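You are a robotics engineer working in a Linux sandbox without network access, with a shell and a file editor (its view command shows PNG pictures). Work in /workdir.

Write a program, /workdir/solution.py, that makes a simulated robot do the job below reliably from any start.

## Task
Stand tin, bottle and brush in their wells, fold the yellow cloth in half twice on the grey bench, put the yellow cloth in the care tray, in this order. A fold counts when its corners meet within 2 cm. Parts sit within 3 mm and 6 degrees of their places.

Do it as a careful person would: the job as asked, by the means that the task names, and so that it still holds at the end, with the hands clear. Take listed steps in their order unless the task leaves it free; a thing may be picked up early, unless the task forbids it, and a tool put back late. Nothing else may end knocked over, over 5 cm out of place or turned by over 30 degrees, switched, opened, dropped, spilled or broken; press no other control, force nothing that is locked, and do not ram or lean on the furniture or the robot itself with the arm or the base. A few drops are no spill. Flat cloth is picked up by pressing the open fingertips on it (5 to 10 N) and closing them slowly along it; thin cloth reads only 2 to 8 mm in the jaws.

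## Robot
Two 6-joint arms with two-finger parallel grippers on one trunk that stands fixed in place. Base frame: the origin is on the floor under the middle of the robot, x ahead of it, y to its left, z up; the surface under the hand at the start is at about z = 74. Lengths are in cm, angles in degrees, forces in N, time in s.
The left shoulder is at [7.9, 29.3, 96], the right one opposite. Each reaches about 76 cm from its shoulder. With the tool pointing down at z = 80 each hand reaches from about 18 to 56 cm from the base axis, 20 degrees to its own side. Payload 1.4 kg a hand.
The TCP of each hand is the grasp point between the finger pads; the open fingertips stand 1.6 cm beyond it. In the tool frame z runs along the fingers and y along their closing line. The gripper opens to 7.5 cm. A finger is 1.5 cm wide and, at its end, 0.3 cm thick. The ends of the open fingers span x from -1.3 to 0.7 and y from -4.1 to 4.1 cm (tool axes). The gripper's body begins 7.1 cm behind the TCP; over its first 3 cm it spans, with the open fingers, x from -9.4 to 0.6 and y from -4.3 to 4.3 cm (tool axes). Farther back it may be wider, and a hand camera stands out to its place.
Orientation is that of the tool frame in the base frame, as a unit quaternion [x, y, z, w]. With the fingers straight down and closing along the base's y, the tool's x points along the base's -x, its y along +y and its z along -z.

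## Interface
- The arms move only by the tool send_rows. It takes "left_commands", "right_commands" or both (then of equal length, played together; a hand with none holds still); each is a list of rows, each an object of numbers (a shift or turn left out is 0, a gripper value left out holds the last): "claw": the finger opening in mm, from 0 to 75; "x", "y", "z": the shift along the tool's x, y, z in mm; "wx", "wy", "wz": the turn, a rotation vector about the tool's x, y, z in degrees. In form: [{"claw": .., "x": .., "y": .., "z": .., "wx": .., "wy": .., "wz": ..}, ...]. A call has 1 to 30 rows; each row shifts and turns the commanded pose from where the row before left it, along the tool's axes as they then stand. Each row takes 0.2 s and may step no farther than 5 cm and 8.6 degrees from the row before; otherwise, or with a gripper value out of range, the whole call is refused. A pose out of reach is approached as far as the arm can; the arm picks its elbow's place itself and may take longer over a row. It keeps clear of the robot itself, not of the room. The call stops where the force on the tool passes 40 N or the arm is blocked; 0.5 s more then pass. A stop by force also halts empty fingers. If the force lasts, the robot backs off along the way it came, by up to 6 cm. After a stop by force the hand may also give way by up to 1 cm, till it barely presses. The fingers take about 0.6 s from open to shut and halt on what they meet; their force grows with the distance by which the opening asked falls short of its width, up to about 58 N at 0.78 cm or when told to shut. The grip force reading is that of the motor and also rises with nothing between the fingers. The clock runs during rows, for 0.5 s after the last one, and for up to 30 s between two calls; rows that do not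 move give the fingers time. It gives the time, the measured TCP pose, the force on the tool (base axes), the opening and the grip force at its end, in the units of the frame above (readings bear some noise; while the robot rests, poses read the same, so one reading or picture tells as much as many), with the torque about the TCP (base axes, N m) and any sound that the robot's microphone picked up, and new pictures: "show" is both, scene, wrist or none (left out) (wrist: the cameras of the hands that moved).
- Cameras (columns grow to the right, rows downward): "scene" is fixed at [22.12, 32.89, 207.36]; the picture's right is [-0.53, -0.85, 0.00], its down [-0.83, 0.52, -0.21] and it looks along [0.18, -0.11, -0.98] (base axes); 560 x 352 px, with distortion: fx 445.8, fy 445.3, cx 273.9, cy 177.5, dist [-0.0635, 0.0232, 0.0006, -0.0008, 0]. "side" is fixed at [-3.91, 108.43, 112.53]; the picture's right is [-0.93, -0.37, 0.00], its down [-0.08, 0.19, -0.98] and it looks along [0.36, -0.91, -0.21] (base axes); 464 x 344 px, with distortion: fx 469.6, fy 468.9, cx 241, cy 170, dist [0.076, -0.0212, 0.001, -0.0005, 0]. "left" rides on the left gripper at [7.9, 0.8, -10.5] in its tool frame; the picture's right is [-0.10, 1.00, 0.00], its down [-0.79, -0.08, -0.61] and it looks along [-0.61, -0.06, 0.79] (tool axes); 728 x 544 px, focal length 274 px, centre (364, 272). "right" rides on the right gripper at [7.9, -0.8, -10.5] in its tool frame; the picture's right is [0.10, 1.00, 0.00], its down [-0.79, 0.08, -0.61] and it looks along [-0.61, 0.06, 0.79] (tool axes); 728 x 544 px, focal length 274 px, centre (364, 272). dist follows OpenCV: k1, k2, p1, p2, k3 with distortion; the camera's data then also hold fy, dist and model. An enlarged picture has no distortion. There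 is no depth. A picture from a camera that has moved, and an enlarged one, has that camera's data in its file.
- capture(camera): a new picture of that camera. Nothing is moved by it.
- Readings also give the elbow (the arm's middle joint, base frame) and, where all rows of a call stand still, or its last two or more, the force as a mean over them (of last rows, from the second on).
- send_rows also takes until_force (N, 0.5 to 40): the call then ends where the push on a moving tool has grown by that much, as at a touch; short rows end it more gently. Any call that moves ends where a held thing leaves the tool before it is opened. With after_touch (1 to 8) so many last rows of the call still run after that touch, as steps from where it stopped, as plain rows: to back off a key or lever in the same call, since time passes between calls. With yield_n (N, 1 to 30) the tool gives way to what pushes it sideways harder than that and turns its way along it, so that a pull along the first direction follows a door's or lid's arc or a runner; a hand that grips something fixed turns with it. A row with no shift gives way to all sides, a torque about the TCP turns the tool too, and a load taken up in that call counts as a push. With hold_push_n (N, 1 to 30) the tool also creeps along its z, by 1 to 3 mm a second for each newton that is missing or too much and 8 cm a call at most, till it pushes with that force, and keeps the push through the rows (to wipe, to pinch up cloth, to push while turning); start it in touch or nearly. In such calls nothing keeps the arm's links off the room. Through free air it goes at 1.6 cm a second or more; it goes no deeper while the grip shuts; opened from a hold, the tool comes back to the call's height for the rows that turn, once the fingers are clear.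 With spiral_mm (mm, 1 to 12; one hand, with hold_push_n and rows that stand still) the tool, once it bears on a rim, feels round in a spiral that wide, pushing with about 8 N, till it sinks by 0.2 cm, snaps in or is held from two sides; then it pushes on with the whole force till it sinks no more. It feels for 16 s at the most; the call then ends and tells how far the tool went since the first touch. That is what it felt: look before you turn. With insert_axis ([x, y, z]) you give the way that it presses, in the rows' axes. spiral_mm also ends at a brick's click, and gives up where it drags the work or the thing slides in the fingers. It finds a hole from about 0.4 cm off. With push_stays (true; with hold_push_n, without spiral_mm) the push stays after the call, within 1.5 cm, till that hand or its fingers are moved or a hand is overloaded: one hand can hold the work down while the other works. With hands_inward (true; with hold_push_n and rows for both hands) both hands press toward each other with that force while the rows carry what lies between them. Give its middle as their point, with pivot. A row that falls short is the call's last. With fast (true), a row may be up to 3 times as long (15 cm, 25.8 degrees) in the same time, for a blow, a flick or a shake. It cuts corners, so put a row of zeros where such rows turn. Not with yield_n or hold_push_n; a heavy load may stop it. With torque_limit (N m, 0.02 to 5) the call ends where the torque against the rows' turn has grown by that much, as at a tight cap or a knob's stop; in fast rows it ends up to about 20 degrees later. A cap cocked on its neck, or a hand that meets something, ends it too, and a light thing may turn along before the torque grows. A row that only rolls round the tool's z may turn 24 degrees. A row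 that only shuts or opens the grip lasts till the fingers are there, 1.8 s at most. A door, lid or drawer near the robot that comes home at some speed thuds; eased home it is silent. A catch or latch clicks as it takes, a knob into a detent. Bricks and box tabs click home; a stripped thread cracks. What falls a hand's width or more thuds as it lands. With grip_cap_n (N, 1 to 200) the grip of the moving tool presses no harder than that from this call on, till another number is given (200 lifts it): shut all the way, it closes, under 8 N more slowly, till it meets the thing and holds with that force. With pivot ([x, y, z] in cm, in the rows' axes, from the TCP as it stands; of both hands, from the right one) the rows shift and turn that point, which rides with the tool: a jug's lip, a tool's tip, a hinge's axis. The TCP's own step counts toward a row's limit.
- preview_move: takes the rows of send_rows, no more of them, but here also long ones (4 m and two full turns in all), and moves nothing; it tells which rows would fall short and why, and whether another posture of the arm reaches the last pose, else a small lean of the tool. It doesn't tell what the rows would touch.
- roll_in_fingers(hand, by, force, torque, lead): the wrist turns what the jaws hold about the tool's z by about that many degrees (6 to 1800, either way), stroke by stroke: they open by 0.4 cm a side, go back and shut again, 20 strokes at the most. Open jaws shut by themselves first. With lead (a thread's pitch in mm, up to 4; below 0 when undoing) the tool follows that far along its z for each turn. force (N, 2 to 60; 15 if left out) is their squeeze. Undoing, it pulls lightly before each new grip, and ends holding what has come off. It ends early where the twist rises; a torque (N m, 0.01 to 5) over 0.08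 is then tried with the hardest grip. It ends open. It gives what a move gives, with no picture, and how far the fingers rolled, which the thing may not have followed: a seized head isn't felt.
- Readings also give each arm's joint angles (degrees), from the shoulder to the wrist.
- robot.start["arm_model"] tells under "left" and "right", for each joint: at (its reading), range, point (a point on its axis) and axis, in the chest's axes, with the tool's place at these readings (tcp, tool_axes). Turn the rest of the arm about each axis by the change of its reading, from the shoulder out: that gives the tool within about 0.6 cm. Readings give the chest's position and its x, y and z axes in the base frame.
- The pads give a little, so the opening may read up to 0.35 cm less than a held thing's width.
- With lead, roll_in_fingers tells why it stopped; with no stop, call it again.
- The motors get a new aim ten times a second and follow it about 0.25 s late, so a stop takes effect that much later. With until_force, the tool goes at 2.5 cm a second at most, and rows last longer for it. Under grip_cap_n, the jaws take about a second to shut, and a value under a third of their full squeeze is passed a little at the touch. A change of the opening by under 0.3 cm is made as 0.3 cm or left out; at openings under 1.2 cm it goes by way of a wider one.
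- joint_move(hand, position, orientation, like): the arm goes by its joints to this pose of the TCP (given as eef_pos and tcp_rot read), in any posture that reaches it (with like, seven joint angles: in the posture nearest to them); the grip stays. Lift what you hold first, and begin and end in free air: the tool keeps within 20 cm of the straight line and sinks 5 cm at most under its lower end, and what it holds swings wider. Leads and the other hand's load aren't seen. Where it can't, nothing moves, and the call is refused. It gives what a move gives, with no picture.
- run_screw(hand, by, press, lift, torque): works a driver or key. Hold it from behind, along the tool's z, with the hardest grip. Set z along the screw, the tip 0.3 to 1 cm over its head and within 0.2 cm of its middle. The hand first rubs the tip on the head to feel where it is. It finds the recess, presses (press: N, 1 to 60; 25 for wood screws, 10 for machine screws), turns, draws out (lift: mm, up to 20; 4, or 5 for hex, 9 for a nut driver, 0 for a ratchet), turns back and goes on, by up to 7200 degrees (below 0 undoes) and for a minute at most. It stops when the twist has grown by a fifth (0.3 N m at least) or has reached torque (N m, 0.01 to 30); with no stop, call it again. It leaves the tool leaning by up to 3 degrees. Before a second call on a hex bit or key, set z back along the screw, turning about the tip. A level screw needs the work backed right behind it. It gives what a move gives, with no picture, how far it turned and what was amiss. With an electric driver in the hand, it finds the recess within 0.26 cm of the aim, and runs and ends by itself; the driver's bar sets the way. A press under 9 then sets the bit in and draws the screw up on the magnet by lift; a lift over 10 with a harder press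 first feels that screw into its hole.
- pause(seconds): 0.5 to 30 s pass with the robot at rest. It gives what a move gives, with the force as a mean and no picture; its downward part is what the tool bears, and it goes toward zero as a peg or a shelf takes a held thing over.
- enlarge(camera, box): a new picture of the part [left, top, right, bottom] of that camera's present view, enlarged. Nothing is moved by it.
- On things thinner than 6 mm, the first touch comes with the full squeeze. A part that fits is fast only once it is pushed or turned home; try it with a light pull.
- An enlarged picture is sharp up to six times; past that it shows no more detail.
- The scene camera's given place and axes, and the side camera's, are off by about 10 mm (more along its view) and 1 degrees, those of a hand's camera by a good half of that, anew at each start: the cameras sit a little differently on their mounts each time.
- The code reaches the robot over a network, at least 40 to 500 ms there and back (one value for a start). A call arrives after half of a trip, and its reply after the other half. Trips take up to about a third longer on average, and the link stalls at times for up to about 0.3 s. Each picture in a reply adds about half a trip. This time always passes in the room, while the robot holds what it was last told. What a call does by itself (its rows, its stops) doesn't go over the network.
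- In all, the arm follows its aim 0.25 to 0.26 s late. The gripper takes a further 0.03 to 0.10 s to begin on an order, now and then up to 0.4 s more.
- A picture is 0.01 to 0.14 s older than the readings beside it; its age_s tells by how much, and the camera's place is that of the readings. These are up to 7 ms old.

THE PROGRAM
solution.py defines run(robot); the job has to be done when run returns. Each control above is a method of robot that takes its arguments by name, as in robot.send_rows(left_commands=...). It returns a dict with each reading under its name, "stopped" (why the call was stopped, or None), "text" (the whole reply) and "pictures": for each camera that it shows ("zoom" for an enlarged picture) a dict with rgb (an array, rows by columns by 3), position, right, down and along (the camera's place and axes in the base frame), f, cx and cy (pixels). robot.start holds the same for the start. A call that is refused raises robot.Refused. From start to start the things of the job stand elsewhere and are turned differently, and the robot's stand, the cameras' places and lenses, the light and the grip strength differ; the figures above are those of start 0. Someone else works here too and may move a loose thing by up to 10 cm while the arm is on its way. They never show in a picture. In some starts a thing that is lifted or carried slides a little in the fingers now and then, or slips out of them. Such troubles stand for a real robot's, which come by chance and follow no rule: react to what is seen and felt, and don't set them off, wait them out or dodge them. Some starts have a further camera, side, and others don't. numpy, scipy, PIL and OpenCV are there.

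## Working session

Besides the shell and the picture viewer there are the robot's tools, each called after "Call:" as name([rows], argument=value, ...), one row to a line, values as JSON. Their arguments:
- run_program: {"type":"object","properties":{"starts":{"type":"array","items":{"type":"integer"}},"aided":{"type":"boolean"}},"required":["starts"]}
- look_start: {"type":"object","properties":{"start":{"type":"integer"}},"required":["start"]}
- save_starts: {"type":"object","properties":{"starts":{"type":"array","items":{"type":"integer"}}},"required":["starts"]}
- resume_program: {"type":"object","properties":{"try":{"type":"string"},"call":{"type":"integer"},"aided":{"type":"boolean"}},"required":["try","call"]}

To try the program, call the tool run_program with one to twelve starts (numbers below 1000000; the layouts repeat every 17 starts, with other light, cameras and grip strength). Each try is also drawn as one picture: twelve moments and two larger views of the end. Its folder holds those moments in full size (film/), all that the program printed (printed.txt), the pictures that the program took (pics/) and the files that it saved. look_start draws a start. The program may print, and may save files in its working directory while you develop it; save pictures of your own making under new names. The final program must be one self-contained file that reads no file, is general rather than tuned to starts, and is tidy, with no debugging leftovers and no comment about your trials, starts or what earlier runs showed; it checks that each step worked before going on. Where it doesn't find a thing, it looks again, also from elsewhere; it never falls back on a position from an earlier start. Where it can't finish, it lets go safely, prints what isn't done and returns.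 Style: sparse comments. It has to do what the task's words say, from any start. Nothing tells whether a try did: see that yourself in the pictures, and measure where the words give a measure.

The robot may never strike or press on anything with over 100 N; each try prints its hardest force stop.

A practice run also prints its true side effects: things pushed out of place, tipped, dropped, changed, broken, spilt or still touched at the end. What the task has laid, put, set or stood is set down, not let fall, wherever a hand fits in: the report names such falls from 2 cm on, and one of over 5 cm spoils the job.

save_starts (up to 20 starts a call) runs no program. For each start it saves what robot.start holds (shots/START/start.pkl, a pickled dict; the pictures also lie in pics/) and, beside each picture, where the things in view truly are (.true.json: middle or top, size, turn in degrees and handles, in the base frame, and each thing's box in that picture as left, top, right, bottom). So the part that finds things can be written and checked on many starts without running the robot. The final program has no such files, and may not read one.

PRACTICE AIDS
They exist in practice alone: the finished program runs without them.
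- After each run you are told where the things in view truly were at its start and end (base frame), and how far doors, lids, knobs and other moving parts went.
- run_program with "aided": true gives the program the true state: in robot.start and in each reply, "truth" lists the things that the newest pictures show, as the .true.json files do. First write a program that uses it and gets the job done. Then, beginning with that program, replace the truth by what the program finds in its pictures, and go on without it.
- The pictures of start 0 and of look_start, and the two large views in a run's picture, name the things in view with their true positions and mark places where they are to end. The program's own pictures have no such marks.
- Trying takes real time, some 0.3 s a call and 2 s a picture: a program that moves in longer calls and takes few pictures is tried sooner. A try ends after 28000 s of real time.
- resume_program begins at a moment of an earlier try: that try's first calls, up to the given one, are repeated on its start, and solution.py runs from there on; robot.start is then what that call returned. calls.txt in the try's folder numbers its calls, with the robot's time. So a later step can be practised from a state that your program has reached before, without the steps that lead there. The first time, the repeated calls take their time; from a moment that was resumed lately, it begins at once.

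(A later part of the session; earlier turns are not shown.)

Call:
run_program(starts=[0,1,2,3,4,5,6,7,8,9,10,11], aided=true)

```text
start 0: the program ran to its end; ended at 271 s after 201 calls; force stops 0; side effects: none; picture: runs/042_start0/film.png
truly, at the start (base frame, cm): green wax tin middle [28.4, 0.7, 75.2], turned -108.0 degrees; wooden polishing brush middle [29.3, -17.4, 75.4], turned 47.0 degrees; leather cream bottle middle [30.2, -25.4, 77.4], turned -87.0 degrees; yellow cloth middle [41.6, 27.6, 74.1], its own corners [[28.5, 45.5, 74.1], [23.9, 15.6, 74.1], [53.9, 10.4, 74.1], [58.4, 40.3, 74.1]], 100% lying open; grey bench top [63.8, 0.3, 74.0], turned -90.0 degrees; care tray top [47.5, -7.0, 74.6], turned -90.0 degrees; wooden care tray middle [47.5, -14.2, 75.2], turned -90.0 degrees
truly, at the end (base frame, cm): green wax tin middle [28.4, 0.7, 75.2], turned -108.0 degrees; wooden polishing brush middle [29.3, -17.4, 75.4], turned 47.0 degrees; leather cream bottle middle [30.2, -25.4, 77.4], turned -87.0 degrees; yellow cloth middle [44.8, -7.6, 75.0], its own corners [[36.7, -3.3, 74.7], [39.5, -7.3, 74.1], [35.6, -2.1, 74.1], [38.3, -2.3, 74.6]], 26% lying open; grey bench top [63.8, 0.3, 74.0], turned -90.0 degrees; care tray top [54.6, -24.2, 74.6], turned -89.0 degrees; wooden care tray middle [54.7, -31.4, 75.2], turned -89.0 degrees

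start 1: the program ran to its end; ended at 272 s after 189 calls; force stops 0; side effects: none; picture: runs/042_start1/film.png
truly, at the start (base frame, cm): green wax tin middle [38.7, -9.0, 75.2], turned -86.0 degrees; wooden polishing brush middle [40.3, -30.0, 75.4], turned 2.0 degrees; leather cream bottle middle [38.3, -39.3, 77.4], turned -66.0 degrees; yellow cloth middle [53.2, 15.3, 74.1], its own corners [[37.3, 30.7, 74.1], [37.8, 0.5, 74.1], [68.2, 0.4, 74.1], [67.6, 30.7, 74.1]], 100% lying open; grey bench top [73.7, -9.7, 74.0], turned -90.0 degrees; care tray top [57.5, -17.0, 74.6], turned -90.0 degrees; wooden care tray middle [57.5, -24.2, 75.2], turned -90.0 degrees
truly, at the end (base frame, cm): green wax tin middle [38.7, -9.0, 75.2], turned -86.0 degrees; wooden polishing brush middle [40.3, -30.0, 75.4], turned 2.0 degrees; leather cream bottle middle [38.3, -39.3, 77.4], turned -66.0 degrees; yellow cloth middle [57.9, -17.5, 75.1], its own corners [[49.9, -11.6, 74.7], [52.6, -9.5, 74.7], [52.5, -7.8, 74.7], [50.8, -11.0, 74.9]], 30% lying open; grey bench top [73.7, -9.7, 74.0], turned -90.0 degrees; care tray top [57.5, -17.0, 74.6], turned -90.0 degrees; glue brush middle [14.2, 70.6, 76.3], turned -170.0 degrees; white charger middle [27.7, 81.8, 86.6], turned -90.0 degrees; glue-caked board middle [-8.3, 79.6, 77.0], turned -179.0 degrees; wooden care tray middle [57.5, -24.2, 75.2], turned -90.0 degrees

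start 2: the program ran to its end; ended at 286 s after 180 calls; force stops 0; side effects: none; picture: runs/042_start2/film.png
truly, at the start (base frame, cm): green wax tin middle [35.9, -5.9, 75.2], turned -87.0 degrees; wooden polishing brush middle [34.9, -18.1, 75.4], turned 150.0 degrees; leather cream bottle middle [33.8, -34.1, 77.4], turned -108.0 degrees; yellow cloth middle [53.1, 21.5, 74.1], its own corners [[38.0, 37.8, 74.1], [36.9, 7.5, 74.1], [67.3, 5.8, 74.1], [68.4, 36.1, 74.1]], 100% lying open; grey bench top [68.7, -4.7, 74.0], turned -90.0 degrees; care tray top [52.5, -12.0, 74.6], turned -90.0 degrees; wooden care tray middle [52.5, -19.2, 75.2], turned -90.0 degrees
truly, at the end (base frame, cm): green wax tin middle [35.9, -5.9, 75.2], turned -87.0 degrees; wooden polishing brush middle [34.9, -18.1, 75.4], turned 150.0 degrees; leather cream bottle middle [33.8, -34.1, 77.4], turned -108.0 degrees; yellow cloth middle [52.4, -12.0, 75.1], its own corners [[44.0, -6.0, 74.7], [46.5, -3.6, 74.8], [46.5, -3.3, 75.0], [46.4, -4.4, 75.1]], 28% lying open; grey bench top [68.7, -4.7, 74.0], turned -90.0 degrees; care tray top [52.5, -12.0, 74.6], turned -90.0 degrees; glue brush middle [9.2, 75.6, 76.3], turned -170.0 degrees; white charger middle [22.7, 86.8, 86.6], turned -90.0 degrees; wooden care tray middle [52.5, -19.2, 75.2], turned -90.0 degrees
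truly, parts that move: brown mailer right front ear turns from 90 (shut) to 0 (open) degrees: -0 at the start, -0 to -0 on the way, -0 at the end; brown mailer front wall turns from 90 (shut) to 0 (open) degrees: 0 at the start, 0 to 0 on the way, 0 at the end; brown mailer right inner wall turns from 90 (shut) to 0 (open) degrees: 0 at the start, 0 to 0 on the way, 0 at the end

start 3: the program ran to its end; ended at 275 s after 183 calls; force stops 0; side effects: none; picture: runs/042_start3/film.png
truly, at the start (base frame, cm): green wax tin middle [37.1, -15.5, 75.2], turned -101.0 degrees; wooden polishing brush middle [39.1, -28.6, 75.4], turned -126.0 degrees; leather cream bottle middle [42.6, -36.1, 77.4], turned -73.0 degrees; yellow cloth middle [54.0, 18.8, 74.1], its own corners [[37.0, 33.1, 74.1], [39.7, 2.9, 74.1], [70.0, 5.0, 74.1], [67.3, 35.2, 74.1]], 100% lying open; grey bench top [73.7, -9.7, 74.0], turned -90.0 degrees; care tray top [57.5, -17.0, 74.6], turned -90.0 degrees; wooden care tray middle [57.5, -24.2, 75.2], turned -90.0 degrees
truly, at the end (base frame, cm): green wax tin middle [37.1, -15.5, 75.2], turned -101.0 degrees; wooden polishing brush middle [39.1, -28.6, 75.4], turned -126.0 degrees; leather cream bottle middle [42.6, -36.1, 77.4], turned -73.0 degrees; yellow cloth middle [57.7, -16.5, 75.4], its own corners [[48.5, -14.3, 74.7], [50.9, -7.3, 74.7], [51.0, -6.6, 76.7], [51.0, -13.9, 74.9]], 31% lying open; grey bench top [73.7, -9.7, 74.0], turned -90.0 degrees; care tray top [57.5, -17.0, 74.6], turned -90.0 degrees; glue brush middle [14.2, 70.6, 76.3], turned -170.0 degrees; white charger middle [27.7, 81.8, 86.6], turned -90.0 degrees; crusted glue pot middle [-8.1, 79.6, 81.3], turned 180.0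 degrees; glue-caked board middle [-8.3, 79.6, 77.0], turned -179.0 degrees; wooden care tray middle [57.5, -24.2, 75.2], turned -90.0 degrees

start 4: the program ran to its end; ended at 281 s after 181 calls; force stops 0; side effects: none; picture: runs/042_start4/film.png
truly, at the start (base frame, cm): green wax tin middle [39.8, -11.7, 75.2], turned -80.0 degrees; wooden polishing brush middle [40.3, -25.4, 75.4], turned -136.0 degrees; leather cream bottle middle [42.4, -36.7, 77.4], turned -73.0 degrees; yellow cloth middle [53.2, 19.4, 74.1], its own corners [[37.5, 35.1, 74.1], [37.6, 4.8, 74.1], [67.9, 4.3, 74.1], [67.9, 34.5, 74.1]], 100% lying open; grey bench top [73.7, -9.7, 74.0], turned -90.0 degrees; care tray top [57.5, -17.0, 74.6], turned -90.0 degrees; wooden care tray middle [57.5, -24.2, 75.2], turned -90.0 degrees
truly, at the end (base frame, cm): green wax tin middle [39.8, -11.7, 75.2], turned -80.0 degrees; wooden polishing brush middle [40.3, -25.4, 75.4], turned -136.0 degrees; leather cream bottle middle [42.4, -36.7, 77.4], turned -73.0 degrees; yellow cloth middle [57.5, -16.3, 75.2], its own corners [[50.2, -11.7, 75.3], [50.7, -7.9, 74.7], [50.9, -6.9, 76.0], [52.0, -11.6, 75.1]], 31% lying open; grey bench top [73.7, -9.7, 74.0], turned -90.0 degrees; care tray top [57.5, -17.0, 74.6], turned -90.0 degrees; glue brush middle [14.2, 70.6, 76.3], turned -170.0 degrees; white charger middle [27.7, 81.8, 86.6], turned -90.0 degrees; crusted glue pot middle [-8.1, 79.6, 81.3], turned 180.0 degrees; wooden care tray middle [57.5, -24.2, 75.2], turned -90.0 degrees; glue-caked board middle [-8.3, 79.6, 77.0], turned -179.0 degrees

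start 5: the program ran to its end; ended at 218 s after 160 calls; force stops 0; side effects: none; picture: runs/042_start5/film.png
truly, at the start (base frame, cm): green wax tin middle [39.3, -16.3, 75.2], turned -105.0 degrees; wooden polishing brush middle [40.0, -29.9, 75.4], turned 47.0 degrees; leather cream bottle middle [40.9, -39.4, 77.4], turned -84.0 degrees; yellow cloth middle [54.2, 11.4, 74.1], its own corners [[38.5, 27.0, 74.1], [38.6, -3.2, 74.1], [69.0, -3.7, 74.1], [68.9, 26.6, 74.1]], 100% lying open; grey bench top [73.7, -9.7, 74.0], turned -90.0 degrees; care tray top [57.5, -17.0, 74.6], turned -90.0 degrees
truly, at the end (base frame, cm): green wax tin middle [39.3, -16.3, 75.2], turned -105.0 degrees; wooden polishing brush middle [40.0, -29.9, 75.4], turned 47.0 degrees; leather cream bottle middle [40.9, -39.4, 77.4], turned -84.0 degrees; yellow cloth middle [57.0, -16.4, 75.2], its own corners [[49.3, -12.3, 74.7], [50.7, -6.9, 76.1], [51.0, -6.5, 76.8], [53.0, -15.8, 74.9]], 32% lying open; grey bench top [73.7, -9.7, 74.0], turned -90.0 degrees; care tray top [57.5, -17.0, 74.6], turned -90.0 degrees; glue brush middle [14.2, 70.6, 76.3], turned -170.0 degrees; white charger middle [27.7, 81.8, 86.6], turned -90.0 degrees; crusted glue pot middle [-8.1, 79.6, 81.3], turned 180.0 degrees; glue-caked board middle [-8.3, 79.6, 77.0], turned -179.0 degrees

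start 6: the program ran to its end; ended at 270 s after 178 calls; force stops 0; side effects: none; picture: runs/042_start6/film.png
truly, at the start (base frame, cm): green wax tin middle [35.3, -5.2, 75.2], turned -113.0 degrees; wooden polishing brush middle [34.1, -18.5, 75.4], turned -114.0 degrees; leather cream bottle middle [36.0, -28.0, 77.4], turned -86.0 degrees; yellow cloth middle [53.0, 25.0, 74.1], its own corners [[33.6, 35.8, 74.1], [42.0, 6.7, 74.1], [71.3, 14.5, 74.1], [63.0, 43.6, 74.1]], 100% lying open; grey bench top [68.8, 0.3, 74.0], turned -90.0 degrees; care tray top [52.5, -7.0, 74.6], turned -90.0 degrees; wooden care tray middle [52.5, -14.2, 75.2], turned -90.0 degrees
truly, at the end (base frame, cm): green wax tin middle [35.3, -5.2, 75.2], turned -113.0 degrees; wooden polishing brush middle [34.1, -18.5, 75.4], turned -114.0 degrees; leather cream bottle middle [36.0, -28.0, 77.4], turned -86.0 degrees; yellow cloth middle [52.7, -8.5, 75.2], its own corners [[45.5, -0.9, 74.7], [46.5, -1.1, 74.8], [47.0, 0.5, 74.8], [48.1, -0.7, 75.0]], 28% lying open; grey bench top [68.8, 0.3, 74.0], turned -90.0 degrees; care tray top [52.5, -7.0, 74.6], turned -90.0 degrees; wooden care tray middle [52.5, -14.2, 75.2], turned -90.0 degrees

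start 7: the program ran to its end; ended at 255 s after 185 calls; force stops 0; side effects: none; picture: runs/042_start7/film.png
truly, at the start (base frame, cm): green wax tin middle [39.6, -16.5, 75.2], turned -90.0 degrees; wooden polishing brush middle [39.1, -28.1, 75.4], turned 129.0 degrees; leather cream bottle middle [39.2, -36.9, 77.4], turned -101.0 degrees; yellow cloth middle [55.9, 14.1, 74.1], its own corners [[36.8, 25.4, 74.1], [44.4, -3.9, 74.1], [74.0, 3.2, 74.1], [66.4, 32.5, 74.1]], 100% lying open; grey bench top [73.7, -9.7, 74.0], turned -90.0 degrees; care tray top [57.5, -17.0, 74.6], turned -90.0 degrees
truly, at the end (base frame, cm): green wax tin middle [39.6, -16.5, 75.2], turned -90.0 degrees; wooden polishing brush middle [39.1, -28.1, 75.4], turned 129.0 degrees; leather cream bottle middle [39.2, -36.9, 77.4], turned -101.0 degrees; yellow cloth middle [57.7, -18.1, 75.4], its own corners [[51.8, -10.5, 74.7], [52.6, -11.1, 74.7], [52.9, -8.0, 74.7], [53.5, -10.5, 75.0]], 26% lying open; grey bench top [73.7, -9.7, 74.0], turned -90.0 degrees; care tray top [57.5, -17.0, 74.6], turned -90.0 degrees; glue brush middle [14.2, 70.6, 76.3], turned -170.0 degrees; white charger middle [27.7, 81.8, 86.6], turned -90.0 degrees; crusted glue pot middle [-8.1, 79.6, 81.3], turned 180.0 degrees; glue-caked board middle [-8.3, 79.6, 77.0], turned -179.0 degrees; wooden care tray middle [57.5, -24.2, 75.2], turned -90.0 degrees

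start 8: the program ran to its end; ended at 197 s after 124 calls; force stops 0; side effects: ck cloth is still touched; picture: runs/042_start8/film.png
truly, at the start (base frame, cm): green wax tin middle [38.9, -13.2, 75.2], turned -73.0 degrees; wooden polishing brush middle [37.7, -28.7, 75.4], turned -7.0 degrees; leather cream bottle middle [41.9, -38.1, 77.4], turned -104.0 degrees; yellow cloth middle [50.4, 15.3, 74.1], its own corners [[33.3, 29.5, 74.1], [36.2, -0.6, 74.1], [66.5, 1.6, 74.1], [63.7, 31.7, 74.1]], 100% lying open; grey bench top [73.7, -9.7, 74.0], turned -90.0 degrees; care tray top [57.5, -17.0, 74.6], turned -90.0 degrees; wooden care tray middle [57.5, -24.2, 75.2], turned -90.0 degrees
truly, at the end (base frame, cm): green wax tin middle [38.9, -13.2, 75.2], turned -73.0 degrees; wooden polishing brush middle [37.7, -28.7, 75.4], turned -7.0 degrees; leather cream bottle middle [41.9, -38.1, 77.4], turned -104.0 degrees; yellow cloth middle [43.7, 3.6, 76.1], its own corners [[38.7, 7.4, 83.6], [37.6, 8.7, 74.1], [34.8, 8.8, 74.1], [38.9, 10.4, 79.6]], 25% lying open; grey bench top [73.7, -9.7, 74.0], turned -90.0 degrees; care tray top [57.5, -17.0, 74.6], turned -90.0 degrees; wooden care tray middle [57.5, -24.2, 75.2], turned -90.0 degrees

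start 9: the program ran to its end; ended at 289 s after 175 calls; force stops 0; side effects: none; picture: runs/042_start9/film.png
truly, at the start (base frame, cm): green wax tin middle [27.8, -16.7, 75.2], turned -108.0 degrees; wooden polishing brush middle [30.3, -30.4, 75.4], turned 147.0 degrees; leather cream bottle middle [28.3, -40.7, 77.4], turned -88.0 degrees; yellow cloth middle [46.8, 11.5, 74.1], its own corners [[34.3, 29.8, 74.1], [28.7, 0.1, 74.1], [58.5, -6.1, 74.1], [64.0, 23.6, 74.1]], 100% lying open; grey bench top [63.7, -14.7, 74.0], turned -90.0 degrees; care tray top [47.5, -22.0, 74.6], turned -90.0 degrees; wooden care tray middle [47.5, -29.2, 75.2], turned -90.0 degrees
truly, at the end (base frame, cm): green wax tin middle [27.8, -16.7, 75.2], turned -108.0 degrees; wooden polishing brush middle [30.3, -30.4, 75.4], turned 147.0 degrees; leather cream bottle middle [28.3, -40.7, 77.4], turned -88.0 degrees; yellow cloth middle [47.0, -23.0, 75.5], its own corners [[38.5, -18.1, 74.7], [39.3, -18.2, 74.7], [40.3, -14.3, 74.7], [41.2, -16.7, 75.0]], 27% lying open; grey bench top [63.7, -14.7, 74.0], turned -90.0 degrees; care tray top [47.5, -22.0, 74.6], turned -90.0 degrees; glue brush middle [4.2, 65.6, 76.3], turned -170.0 degrees; wooden care tray middle [47.5, -29.2, 75.2], turned -90.0 degrees; crusted glue pot middle [-18.1, 74.6, 81.3], turned 180.0 degrees; glue-caked board middle [-18.3, 74.6, 77.0], turned -179.0 degrees; thread spool middle [15.4, 93.3, 79.6], turned 180.0 degrees

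start 10: the program ran to its end; ended at 285 s after 184 calls; force stops 0; side effects: none; picture: runs/042_start10/film.png
truly, at the start (base frame, cm): green wax tin middle [32.2, -11.1, 75.2], turned -94.0 degrees; wooden polishing brush middle [33.9, -24.1, 75.4], turned 65.0 degrees; leather cream bottle middle [33.9, -32.2, 77.4], turned -118.0 degrees; yellow cloth middle [47.7, 21.5, 74.1], its own corners [[38.1, 41.4, 74.1], [28.2, 12.8, 74.1], [56.7, 2.4, 74.1], [66.6, 31.0, 74.1]], 100% lying open; grey bench top [68.7, -4.7, 74.0], turned -90.0 degrees; care tray top [52.5, -12.0, 74.6], turned -90.0 degrees; wooden care tray middle [52.5, -19.2, 75.2], turned -90.0 degrees
truly, at the end (base frame, cm): green wax tin middle [32.2, -11.1, 75.2], turned -94.0 degrees; wooden polishing brush middle [33.9, -24.1, 75.4], turned 65.0 degrees; leather cream bottle middle [33.9, -32.2, 77.4], turned -118.0 degrees; yellow cloth middle [51.7, -12.8, 75.3], its own corners [[42.8, -8.6, 74.7], [44.8, -4.2, 74.7], [44.8, -3.8, 74.9], [46.9, -9.9, 75.0]], 29% lying open; grey bench top [68.7, -4.7, 74.0], turned -90.0 degrees; care tray top [52.5, -12.0, 74.6], turned -90.0 degrees; wooden care tray middle [52.5, -19.2, 75.2], turned -90.0 degrees
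truly, parts that move: brown mailer front wall turns from 90 (shut) to 0 (open) degrees: 0 at the start, 0 to 0 on the way, 0 at the end

start 11: the program ran to its end; ended at 281 s after 187 calls; force stops 0; side effects: none; picture: runs/042_start11/film.png
truly, at the start (base frame, cm): green wax tin middle [40.8, -14.8, 75.2], turned -110.0 degrees; wooden polishing brush middle [39.9, -28.7, 75.4], turned -38.0 degrees; leather cream bottle middle [39.5, -38.2, 77.4], turned -64.0 degrees; yellow cloth middle [56.2, 13.7, 74.1], its own corners [[39.7, 28.5, 74.1], [41.4, -1.7, 74.1], [71.8, -0.5, 74.1], [70.0, 29.7, 74.1]], 100% lying open; grey bench top [73.7, -9.7, 74.0], turned -90.0 degrees; care tray top [57.5, -17.0, 74.6], turned -90.0 degrees; wooden care tray middle [57.5, -24.2, 75.2], turned -90.0 degrees
truly, at the end (base frame, cm): green wax tin middle [40.8, -14.8, 75.2], turned -110.0 degrees; wooden polishing brush middle [39.9, -28.7, 75.4], turned -38.0 degrees; leather cream bottle middle [39.5, -38.2, 77.4], turned -64.0 degrees; yellow cloth middle [57.8, -16.9, 75.2], its own corners [[49.8, -10.8, 74.7], [52.5, -7.9, 74.8], [53.3, -6.9, 76.8], [51.9, -11.1, 75.1]], 30% lying open; grey bench top [73.7, -9.7, 74.0], turned -90.0 degrees; care tray top [57.5, -17.0, 74.6], turned -90.0 degrees; glue brush middle [14.2, 70.6, 76.3], turned -170.0 degrees; white charger middle [27.7, 81.8, 86.6], turned -90.0 degrees; crusted glue pot middle [-8.1, 79.6, 81.3], turned 180.0 degrees; glue-caked board middle [-8.3, 79.6, 77.0], turned -179.0 degrees; wooden care tray middle [57.5, -24.2, 75.2], turned -90.0 degrees
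```

```bash
cd /workdir; ls; ls runs | tail -5; wc -l src/*.py; cat src/i_folding.py
```

```text
bak
dev
insp.py
m_left0.png
m_left1.png
m_right0.png
m_right1.png
m_scene0.png
m_scene1.png
pics
runs
shots
solution.py
src
start0
t.png
t2.png
t3.png
042_start5
042_start6
042_start7
042_start8
042_start9
  103 src/a_geometry.py
  161 src/b_pictures.py
   73 src/c_tray.py
  204 src/d_arm.py
  198 src/e_rig.py
  120 src/f_parts.py
  265 src/g_handling.py
   87 src/h_cloth.py
  366 src/i_folding.py
 1577 total
# ---------------------------------------------------------------- handling the cloth

AHEAD, LEFT = np.eye(3)[:2]
CLOTH_HELD = 0.09


class Press:
    """Hands that bear on the bench with a steady force."""

    def __init__(self, rig, poses, force):
        self.rig, self.poses, self.force = rig, dict(poses), force
        rig.move({arm: [shifted(pose, 1.3 * UP)] for arm, pose in poses.items()})
        rig.settle(list(poses), 0.15, 0.5, 3)
        rig.move({arm: [shifted(pose, 0.2 * UP)] for arm, pose in poses.items()}, step=0.5, rest=2)
        self.aims = {arm: arm.aim for arm in poses}
        for _ in range(7):
            if all(abs(force - arm.force[2]) < 1.3 for arm in poses):
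                break
            self.adjust(0.0)
            rig.play({arm: [aim] * 3 for arm, aim in self.aims.items()})

    def adjust(self, gain):
        """Corrects the force, and takes out a share of what the fingertips trail behind."""
        for arm, pose in self.poses.items():
            down = np.clip((self.force - arm.force[2]) / 14, -0.3, 0.35)
            # A leaning hand would skid forward as it is pressed down.
            back = -1.6 * down * (arm.force[2] > 2.0) * pose[:3, 2]
            aside = (back + gain * (tip_of(pose) - tip_of(arm.pose))) * [1, 1, 0]
            self.aims[arm] = shifted(self.aims[arm], aside - down * UP)

    def glide(self, shifts, shares, openings=None):
        aims = {arm: [shifted(self.aims[arm], share * shift) for share in shares] for arm, shift in shifts.items()}
        for arm, shift in shifts.items():
            self.aims[arm], self.poses[arm] = aims[arm][-1], shifted(self.poses[arm], shares[-1] * shift)
        self.rig.play(aims, None if openings is None else dict.fromkeys(aims, openings))

    def anchor(self):
        self.poses = {arm: tip_pose(tip_of(arm.pose), pose[:3, :3]) for arm, pose in self.poses.items()}

    def shut(self, inward):
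        """Closes the fingers slowly: the inner ones stay, and the outer ones sweep in."""
        self.anchor()
        openings = np.arange(max(arm.opening for arm in inward) - 0.35, 1.25, -0.35)
        for first in range(0, len(openings), 5):
            part = list(openings[first:first + 5])
            self.adjust(0.7)
            self.glide({arm: 0.175 * (way - abs(self.poses[arm][2, 1]) * UP) for arm, way in inward.items()},
                       range(1, len(part) + 1), openings=part)
        self.adjust(0.7)
        self.rig.play({arm: [aim] * 4 for arm, aim in self.aims.items()}, dict.fromkeys(inward, [0]), grip_cap_n=200)

    def rise(self, height):
        self.anchor()
        self.rig.move({arm: [shifted(pose, height * UP)] for arm, pose in self.poses.items()}, step=0.8)


def hover(rig, poses, height, opening):
    """Brings empty hands above these poses."""
    for arm, pose in poses.items():
        change = change_of(arm.pose[:3, 3], pose @ inverse(arm.pose))
        if norm(change[3:5]) > 12 or norm(change[:3]) > 50:
            if tip_of(arm.pose)[2] < BENCH + 7:
                rig.move({arm: [raised(arm, arm.pose, 9)]})
            rig.jump(arm, raised(arm, pose, max(height, 14)))
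    rig.move({arm: [raised(arm, pose, height)] for arm, pose in poses.items()}, opening=opening)


def look_at(rig, arm, points, yaw=0.0, lowest=14):
    """Looks down on these points from as close by as shows them all."""
    middle, ahead = on_bench(np.mean(points, 0)), np.r_[heading(yaw), 0]
    inward = unit(on_bench(arm.foot) - middle)
    for height, lean, short, back in itertools.product(range(lowest, 30, 3), range(0, 31, 10), (0, 4, 8, 12), range(0, 21, 2)):
        pose = tip_pose(middle + height * UP - back * ahead + short * inward, pointing(yaw, lean))
        right, down, along = apply(inverse(pose @ arm.camera_on_tool), points).T
        if (np.abs(right) < 1.25 * along).all() and (np.abs(down + 0.35 * along) < 0.6 * along).all() and arm.reaches(pose):
            hover(rig, {arm: pose}, height, 0)
            return rig.look(arm)
    raise Unfinished("the %s hand cannot look at the cloth" % arm.name)


def see_sheet(rig, arm, middle, length, width, within=3.0, ahead=0.0):
    """Finds the cloth near a place from above, as a sheet of about this size."""
    for spare in (3, 5, 9):
        corners = np.mgrid[-1:2:2, -1:2:2, 0:1].reshape(3, -1).T * [width / 2 + spare, length / 2 + spare, 0]
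        for outline in cloth_patches(look_at(rig, arm, apply(flat(*middle[:2], ahead), corners), ahead), 0.4)[:1]:
            sheet = Sheet(outline, ahead)
            if sheet.measures(length, width, within):
                return sheet
            middle = sheet.middle
    raise Unfinished("the cloth was not seen lying as it should")


def find_edge(rig, guess, outward, doubt, yaw):
    """A point on the bench's edge near a guess, seen by the left hand from afar and then from close by."""
    along = np.cross(UP, outward)
    for turned, height in ((0, 14), (15, 20), (-15, 17)):
        edge = bench_edge(look_at(rig, rig.left, [guess - doubt * outward, guess + doubt * outward], yaw + turned, height),
                          guess - 14 * along, guess + 14 * along, doubt)
        if edge:
            point = edge[0]
            close = bench_edge(look_at(rig, rig.left, [np.maximum(point, (26, 0, 0))], yaw, 5), point - 10 * along, point + 10 * along, 3.5)
            return (close or edge)[0]
    raise Unfinished("the bench's edge was not found")


def find_cloth(rig):
    """The open cloth, from the scene camera or else from the left hand."""
    for arm in rig.arms:
        park(rig, arm)
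    for attempt in range(3):
        if attempt < 2:
            view = rig.overview(on_bench([48, 22]), 42 + 15 * attempt)
        else:
            view = look_at(rig, rig.left, [on_bench([20, 22]), on_bench([70, 22])])
        for sheet in map(Sheet, cloth_patches(view)):
            if sheet.length > 20 and sheet.measures(sheet.width, sheet.length, 4):
                return sheet
    raise Unfinished("the cloth was not found lying open")


def slide_cloth(rig, sheet, place):
    """Slides the open cloth by its near corners until the middle of its near edge is at this place."""
    starts, ends, poses = {}, {}, {}
    for arm, corner in zip(rig.arms, sheet.corners):
        starts[arm] = corner + 2.5 * (sheet.far + arm.side * sheet.right)
        ends[arm] = place + 2.5 * AHEAD + arm.side * (norm(sheet.corners[0] - sheet.corners[1]) / 2 - 2.3) * LEFT
        farther = max(starts[arm], ends[arm], key=lambda point: norm(point - arm.foot))
        rotation = carried(arm, pointing(arm.toward(starts[arm]), 10), farther)[:3, :3]
        poses[arm] = carried(arm, rotation, starts[arm])
    hover(rig, poses, 3, 0)
    press = Press(rig, poses, 4)
    count = int(max(norm(ends[arm] - starts[arm]) for arm in rig.arms) / 4) + 1
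    for step in range(count + 1):
        press.adjust(0.5)
        press.glide({arm: (ends[arm] - starts[arm]) / count * (step < count) for arm in rig.arms}, (0.25, 0.5, 0.75, 1, 1))
    press.rise(6)


def scoop_pose(arm, edge, inward, yaw, depth, thickness, leans):
    """One fingertip on the bench just outside an edge of the cloth, and the other this deep on the cloth."""
    middle = on_bench(edge, thickness / 2) + (depth - 0.7) / 2 * inward
    tilt = turn(np.degrees(thickness / (depth + 0.7)) * np.cross(inward, UP))
    for lean in leans:
        poses = [tip_pose(middle + height * UP, tilt @ pointing(yaw, lean)) for height in (0, -0.5, 5)]
        if all(arm.reaches(pose, 0.5) for pose in poses):
            return poses[0]
    raise Unfinished("the cloth is out of the %s arm's reach" % arm.name)


def let_cloth_go(rig, inward, opening=4.0):
    """Opens the outer fingers, which lays the held edge out flat, and lifts the hands."""
    openings = [1.3] + list(np.arange(1.8, opening + 0.1, 0.5))
    widths = openings + openings[-1:] * 3
    rig.play({arm: [shifted(arm.aim, -width / 2 * way) for width in widths] for arm, way in inward.items()},
             dict.fromkeys(inward, openings))
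    paths = {}
    for arm, way in inward.items():
        pose = shifted(arm.as_true(arm.goal, arm.errors), -opening / 2 * way)
        arm.goal, paths[arm] = arm.as_read(pose), [raised(arm, shifted(pose, -1.5 * way), 8)]
    rig.move(paths, step=1.0)


# ---------------------------------------------------------------- the first fold

CORNER_INSET, CORNER_DEPTH, HEM, ASIDE, STRETCH = 2.3, 3.7, {"left": 3.0, "right": 2.2}, 0.3, 0.3


def take_corners(rig, corners):
    """Pinches up the cloth's near corners with hands that face each other. Returns their poses, or None."""
    def scoops():
        across = unit(corners[rig.left] - corners[rig.right])
        inward = np.cross(across, UP)
        return inward, {arm: scoop_pose(arm, corner - arm.side * CORNER_INSET * across, inward, bearing(-arm.side * across),
                                        CORNER_DEPTH, 0.12, (10, 15, 20, 25, 30, 35, 5, 0)) for arm, corner in corners.items()}

    inward, poses = scoops()
    hover(rig, poses, 5, CORNER_DEPTH + 0.7)
    for arm in rig.arms:
        outward = unit(arm.side * np.cross(UP, inward) - inward)
        corners[arm] = cloth_corner(rig.look(arm), corners[arm], outward, 5)
        if corners[arm] is None:
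            return None
    inward, poses = scoops()
    press = Press(rig, poses, 7)
    press.shut(dict.fromkeys(rig.arms, inward))
    press.rise(4)
    if min(arm.opening for arm in rig.arms) > CLOTH_HELD:
        return press.poses
    rig.move({arm: [shifted(pose, 1.2 * UP)] for arm, pose in press.poses.items()})
    let_cloth_go(rig, dict.fromkeys(rig.arms, inward))
    return None


def lay_in_two(rig, poses, place, size):
    """Lets the cloth hang, lays its lower half from this place on, and brings the held half back over it."""
    line = tip_of(poses[rig.left]) - tip_of(poses[rig.right])
    span, drop = norm(line[:2]), size - 3.0
    rotations = {arm: turn([0, 0, 90 - bearing(line)]) @ pose[:3, :3] for arm, pose in poses.items()}

    def follow(points, way, path, **options):
        rig.move({arm: [carried(arm, rotations[arm], points[arm] + out * way + height * UP) for out, height in path]
                  for arm in rig.arms}, **options)

    points = {arm: place + arm.side * span / 2 * LEFT for arm in rig.arms}
    rig.move({arm: [raised(arm, shifted(pose, 5 * AHEAD), 15)] for arm, pose in poses.items()}, step=1.5, rest=0)
    follow(points, AHEAD, [(6, 26), (0, drop + 2.5)], step=1.5, rest=6)
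    follow(points, AHEAD, [(2, drop - 0.2), (6.5, drop - 3), (17.5, drop - 13.5)], step=1.2, rest=0)
    corners = {arm: place + arm.side * size / 2 * LEFT for arm in rig.arms}
    way, seen = AHEAD, set()
    for stop, radius in (((10, 10.5), 7), ((5, 6.8), 3)):
        follow(points, way, [stop], step=1.0)
        for arm in rig.arms:
            corner = cloth_corner(rig.look(arm), corners[arm], unit(arm.side * LEFT - AHEAD), radius if arm in seen else 7)
            if corner is not None:
                corners[arm] = corner
                seen.add(arm)
        across, middle = unit(corners[rig.left] - corners[rig.right]), sum(corners.values()) / 2
        way = np.cross(across, UP)
        points = {arm: middle + (arm.side * (span + STRETCH) / 2 + ASIDE) * across + HEM[arm.name] * way for arm in rig.arms}
    if len(seen) < 2 or min(arm.opening for arm in rig.arms) < CLOTH_HELD:
        follow(points, AHEAD, [(15, 11), (drop - 5, 4), (drop - 2.5, 1.8)], step=1.2)
        let_cloth_go(rig, dict.fromkeys(rig.arms, -AHEAD))
        return None
    follow(points, way, [(2.5, 4.3), (0.5, 2.6), (0, 1.8)], step=1.0)
    rig.settle(rig.arms, 0.15, 1.0, 2)
    let_cloth_go(rig, dict.fromkeys(rig.arms, way))
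    return middle + size / 4 * way


def fold_once(rig, place):
    """Folds the open cloth so that its edges meet at this place. Returns the strip's middle and length."""
    for attempt in range(4):
        sheet = find_cloth(rig)
        for slack in (1, 1.3):
            if norm(sheet.corners[:2].mean(0) - place) > 3 * slack or abs(bearing(sheet.far)) > 5 * slack:
                slide_cloth(rig, sheet, place)
                sheet = find_cloth(rig)
        size = (sheet.length + sheet.width) / 2
        poses = take_corners(rig, dict(zip(rig.arms, sheet.corners)))
        middle = None if poses is None else lay_in_two(rig, poses, place, size)
        if middle is not None:
            return middle, size
    raise Unfinished("the cloth could not be folded once")


# ---------------------------------------------------------------- the second fold

END_INSET, END_DEPTH, END_RISE, END_FORCE, END_HEM, END_DRAG, ROLL, LOW = 3.0, 4.2, 0.35, 12, 2.8, 15, 0, 9


def take_edge(rig, arm, corner, along, inward, inset, depth, rise, force):
    """Pinches up all layers of an edge, this far along it from a corner. Returns whether they are held."""
    for look in (True, False):
        pose = scoop_pose(arm, corner + inset * along, inward, bearing(along), depth, rise, range(0, 41, 5))
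        if look:
            hover(rig, {arm: pose}, 4, depth + 0.7)
            rig.settle([arm], 0.2, 0.7, 2)
            view = rig.look(arm)
            seen = cloth_corner(view, corner, -unit(inward + along) if inset else -inward, 3, 0.3)
            corner = corner if seen is None else seen
            point = corner + inset * along
            side = inset and fit_side(cloth_outline(view, 0.3), point - 4 * along, point + 4 * along, 2)
            if side:
                corner = corner + crossing(side, (point, inward)) - point
    press = Press(rig, {arm: pose}, force)
    press.shut({arm: inward})
    press.rise(3)
    return arm.opening > CLOTH_HELD


def lay_in_four(rig, strip, corner):
    """Turns the strip over, drags its free end to this corner, and brings the held end back on to it."""
    arm, way, drop = rig.left, -LEFT, strip.length - END_DEPTH + 0.5

    def follow(point, way, path, yaw=None, **options):
        rotation = pointing(bearing(way) + 90 if yaw is None else yaw)
        rig.move({arm: [carried(arm, rotation, point + out * way + height * UP) for out, height in path]}, **options)

    def held(corner, way):
        return corner + END_INSET * np.cross(UP, way) + END_HEM * way

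    # The strip trails askew behind a hand that holds it off its middle.
    drag = turn([0, 0, -np.degrees((strip.width / 2 - END_INSET) / 18)]) @ way
    end = held(corner, way) + (drop - 4) * way
    if ROLL:
        follow(end, drag, [(-drop - END_DRAG - 8, 8), (-drop - END_DRAG - 16, ROLL)], 0, step=1.5, rest=2)
        follow(end, drag, [(-drop - END_DRAG, ROLL), (-END_DRAG - 5, LOW), (0, LOW)], 0, step=1.2, rest=2)
    else:
        follow(on_bench(tip_of(arm.pose)), way, [(1, 7), (3, 16), (3, 25), (3, drop + 5)], step=1.2, rest=0)
        follow(end, drag, [(-drop - END_DRAG, drop + 4)], 0, step=1.5, rest=8)
        follow(end, drag, [(-drop - END_DRAG + 3, drop), (-drop - END_DRAG + 10, drop - 5), (-END_DRAG - 3, LOW), (0, LOW)], 0, step=1.2, rest=2)
    LOOKED(rig, corner, way)
    for stop, radius in (((15, 11.5), 9), ((8, 9.5), 5), ((4, 6.3), 3)):
        follow(held(corner, way), way, [stop], step=1.0)
        view, along = rig.look(arm), np.cross(UP, way)
        seen = cloth_corner(view, corner, -unit(way + along), radius, 0.3)
        if seen is not None:
            corner = seen
            side = fit_side(cloth_outline(view, 0.3), corner + 0.5 * along, corner + 14 * along, 2.5)
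            way = np.cross(side[1], UP) if side and radius > 3 else way
    if seen is None:
        raise Unfinished("the strip's free end was not seen")
    follow(held(corner, way), way, [(2.2, 4.5), (0.5, 2.9), (0, 2.1)], step=1.0)
    rig.settle([arm], 0.15, 1.0, 2)
    let_cloth_go(rig, {arm: way}, 4.5)
    return corner + strip.width / 2 * (way + np.cross(UP, way)), way


def LOOKED(rig, corner, way):
    pass


def fold_again(rig, middle, size, hand, place, way):
    """Folds the strip into a stack with its middle at this place. Returns its middle and the way to its crease."""
    park(rig, rig.right)
    for attempt in range(4):
        strip = see_sheet(rig, rig.left, middle, size, size / 2, 4.0)
        if take_edge(rig, rig.left, strip.corners[int(hand < 0)], strip.far, hand * strip.right, END_INSET, END_DEPTH, END_RISE, END_FORCE):
            return lay_in_four(rig, strip, place - size / 4 * (way + hand * np.cross(UP, way)))
        middle = strip.middle
    raise Unfinished("the cloth could not be folded a second time")


# ---------------------------------------------------------------- laying the cloth in the tray

LIFT, CREASE_DEPTH, CREASE_RISE, CREASE_FORCE, BY_CORNER = 5.5, 3.4, 1.0, 9, False


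def lay_in_tray(rig, middle, right, size):
    arm = rig.right
    park(rig, rig.left)
    for attempt in range(3):
        stack = see_sheet(rig, arm, middle, size / 2, size / 2, ahead=bearing(right) + 90)
        if BY_CORNER:
            corner = stack.corners[1 if bearing(right) > -45 else 2]
            out = unit(corner - stack.middle)
            way, half = unit(rig.tray[:3, 0] - rig.tray[:3, 1]), stack.length * 0.7
            held = take_edge(rig, arm, corner, np.cross(UP, out), -out, 0, CREASE_DEPTH + 1, CREASE_RISE, CREASE_FORCE)
        else:
            out, way, half = stack.right, -rig.tray[:3, 1], stack.length / 2
            held = take_edge(rig, arm, stack.corners[1], stack.far, -out, stack.width / 2, CREASE_DEPTH, CREASE_RISE, CREASE_FORCE)
        if held:
            break
    else:
        raise Unfinished("the folded cloth could not be picked up")
    rotation = turn([0, 0, bearing(way) - bearing(out)]) @ arm.pose[:3, :3]
    end = apply(rig.tray, np.r_[CLOTH_BAY, TRAY_FLOOR]) + (half - 1.5) * way
    rig.move({arm: [raised(arm, shifted(arm.pose, 1.0 * out), LIFT)]}, step=1.2, rest=0)
    path = [(15, LIFT - 0.6), (4, LIFT - 0.6), (1.5, 3.5), (0, 1.8)]
    rig.move({arm: [carried(arm, rotation, end - back * way + height * UP) for back, height in path]}, step=1.2)
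    rig.settle([arm], 0.2, 1.0, 2)
    rig.grip([arm], [1.5, 3, 4, 4])
    rig.move({arm: [raised(arm, shifted(arm.pose, 0.5 * way), 14)]}, step=1.2)


def left_rim(rig):
    return apply(rig.tray, rectangle(TRAY_HALF, 2)[0] @ np.eye(3)[:2])[:, 1].max()


def do_cloth(rig, hand, turned):
    x = max(find_edge(rig, on_bench([27, 22]), -AHEAD, 12, -70)[0] + 5, 30)
    middle, size = fold_once(rig, on_bench([x, max(left_rim(rig) + 4, -3) + 15]))
    way = np.r_[heading(turned), 0]
    half = 7.5 * np.abs(way).sum()
    middle, way = fold_again(rig, middle, size, hand, on_bench([x + half, max(left_rim(rig) + 5.5, -3) + half]), way)
    lay_in_tray(rig, middle, way, size)
```

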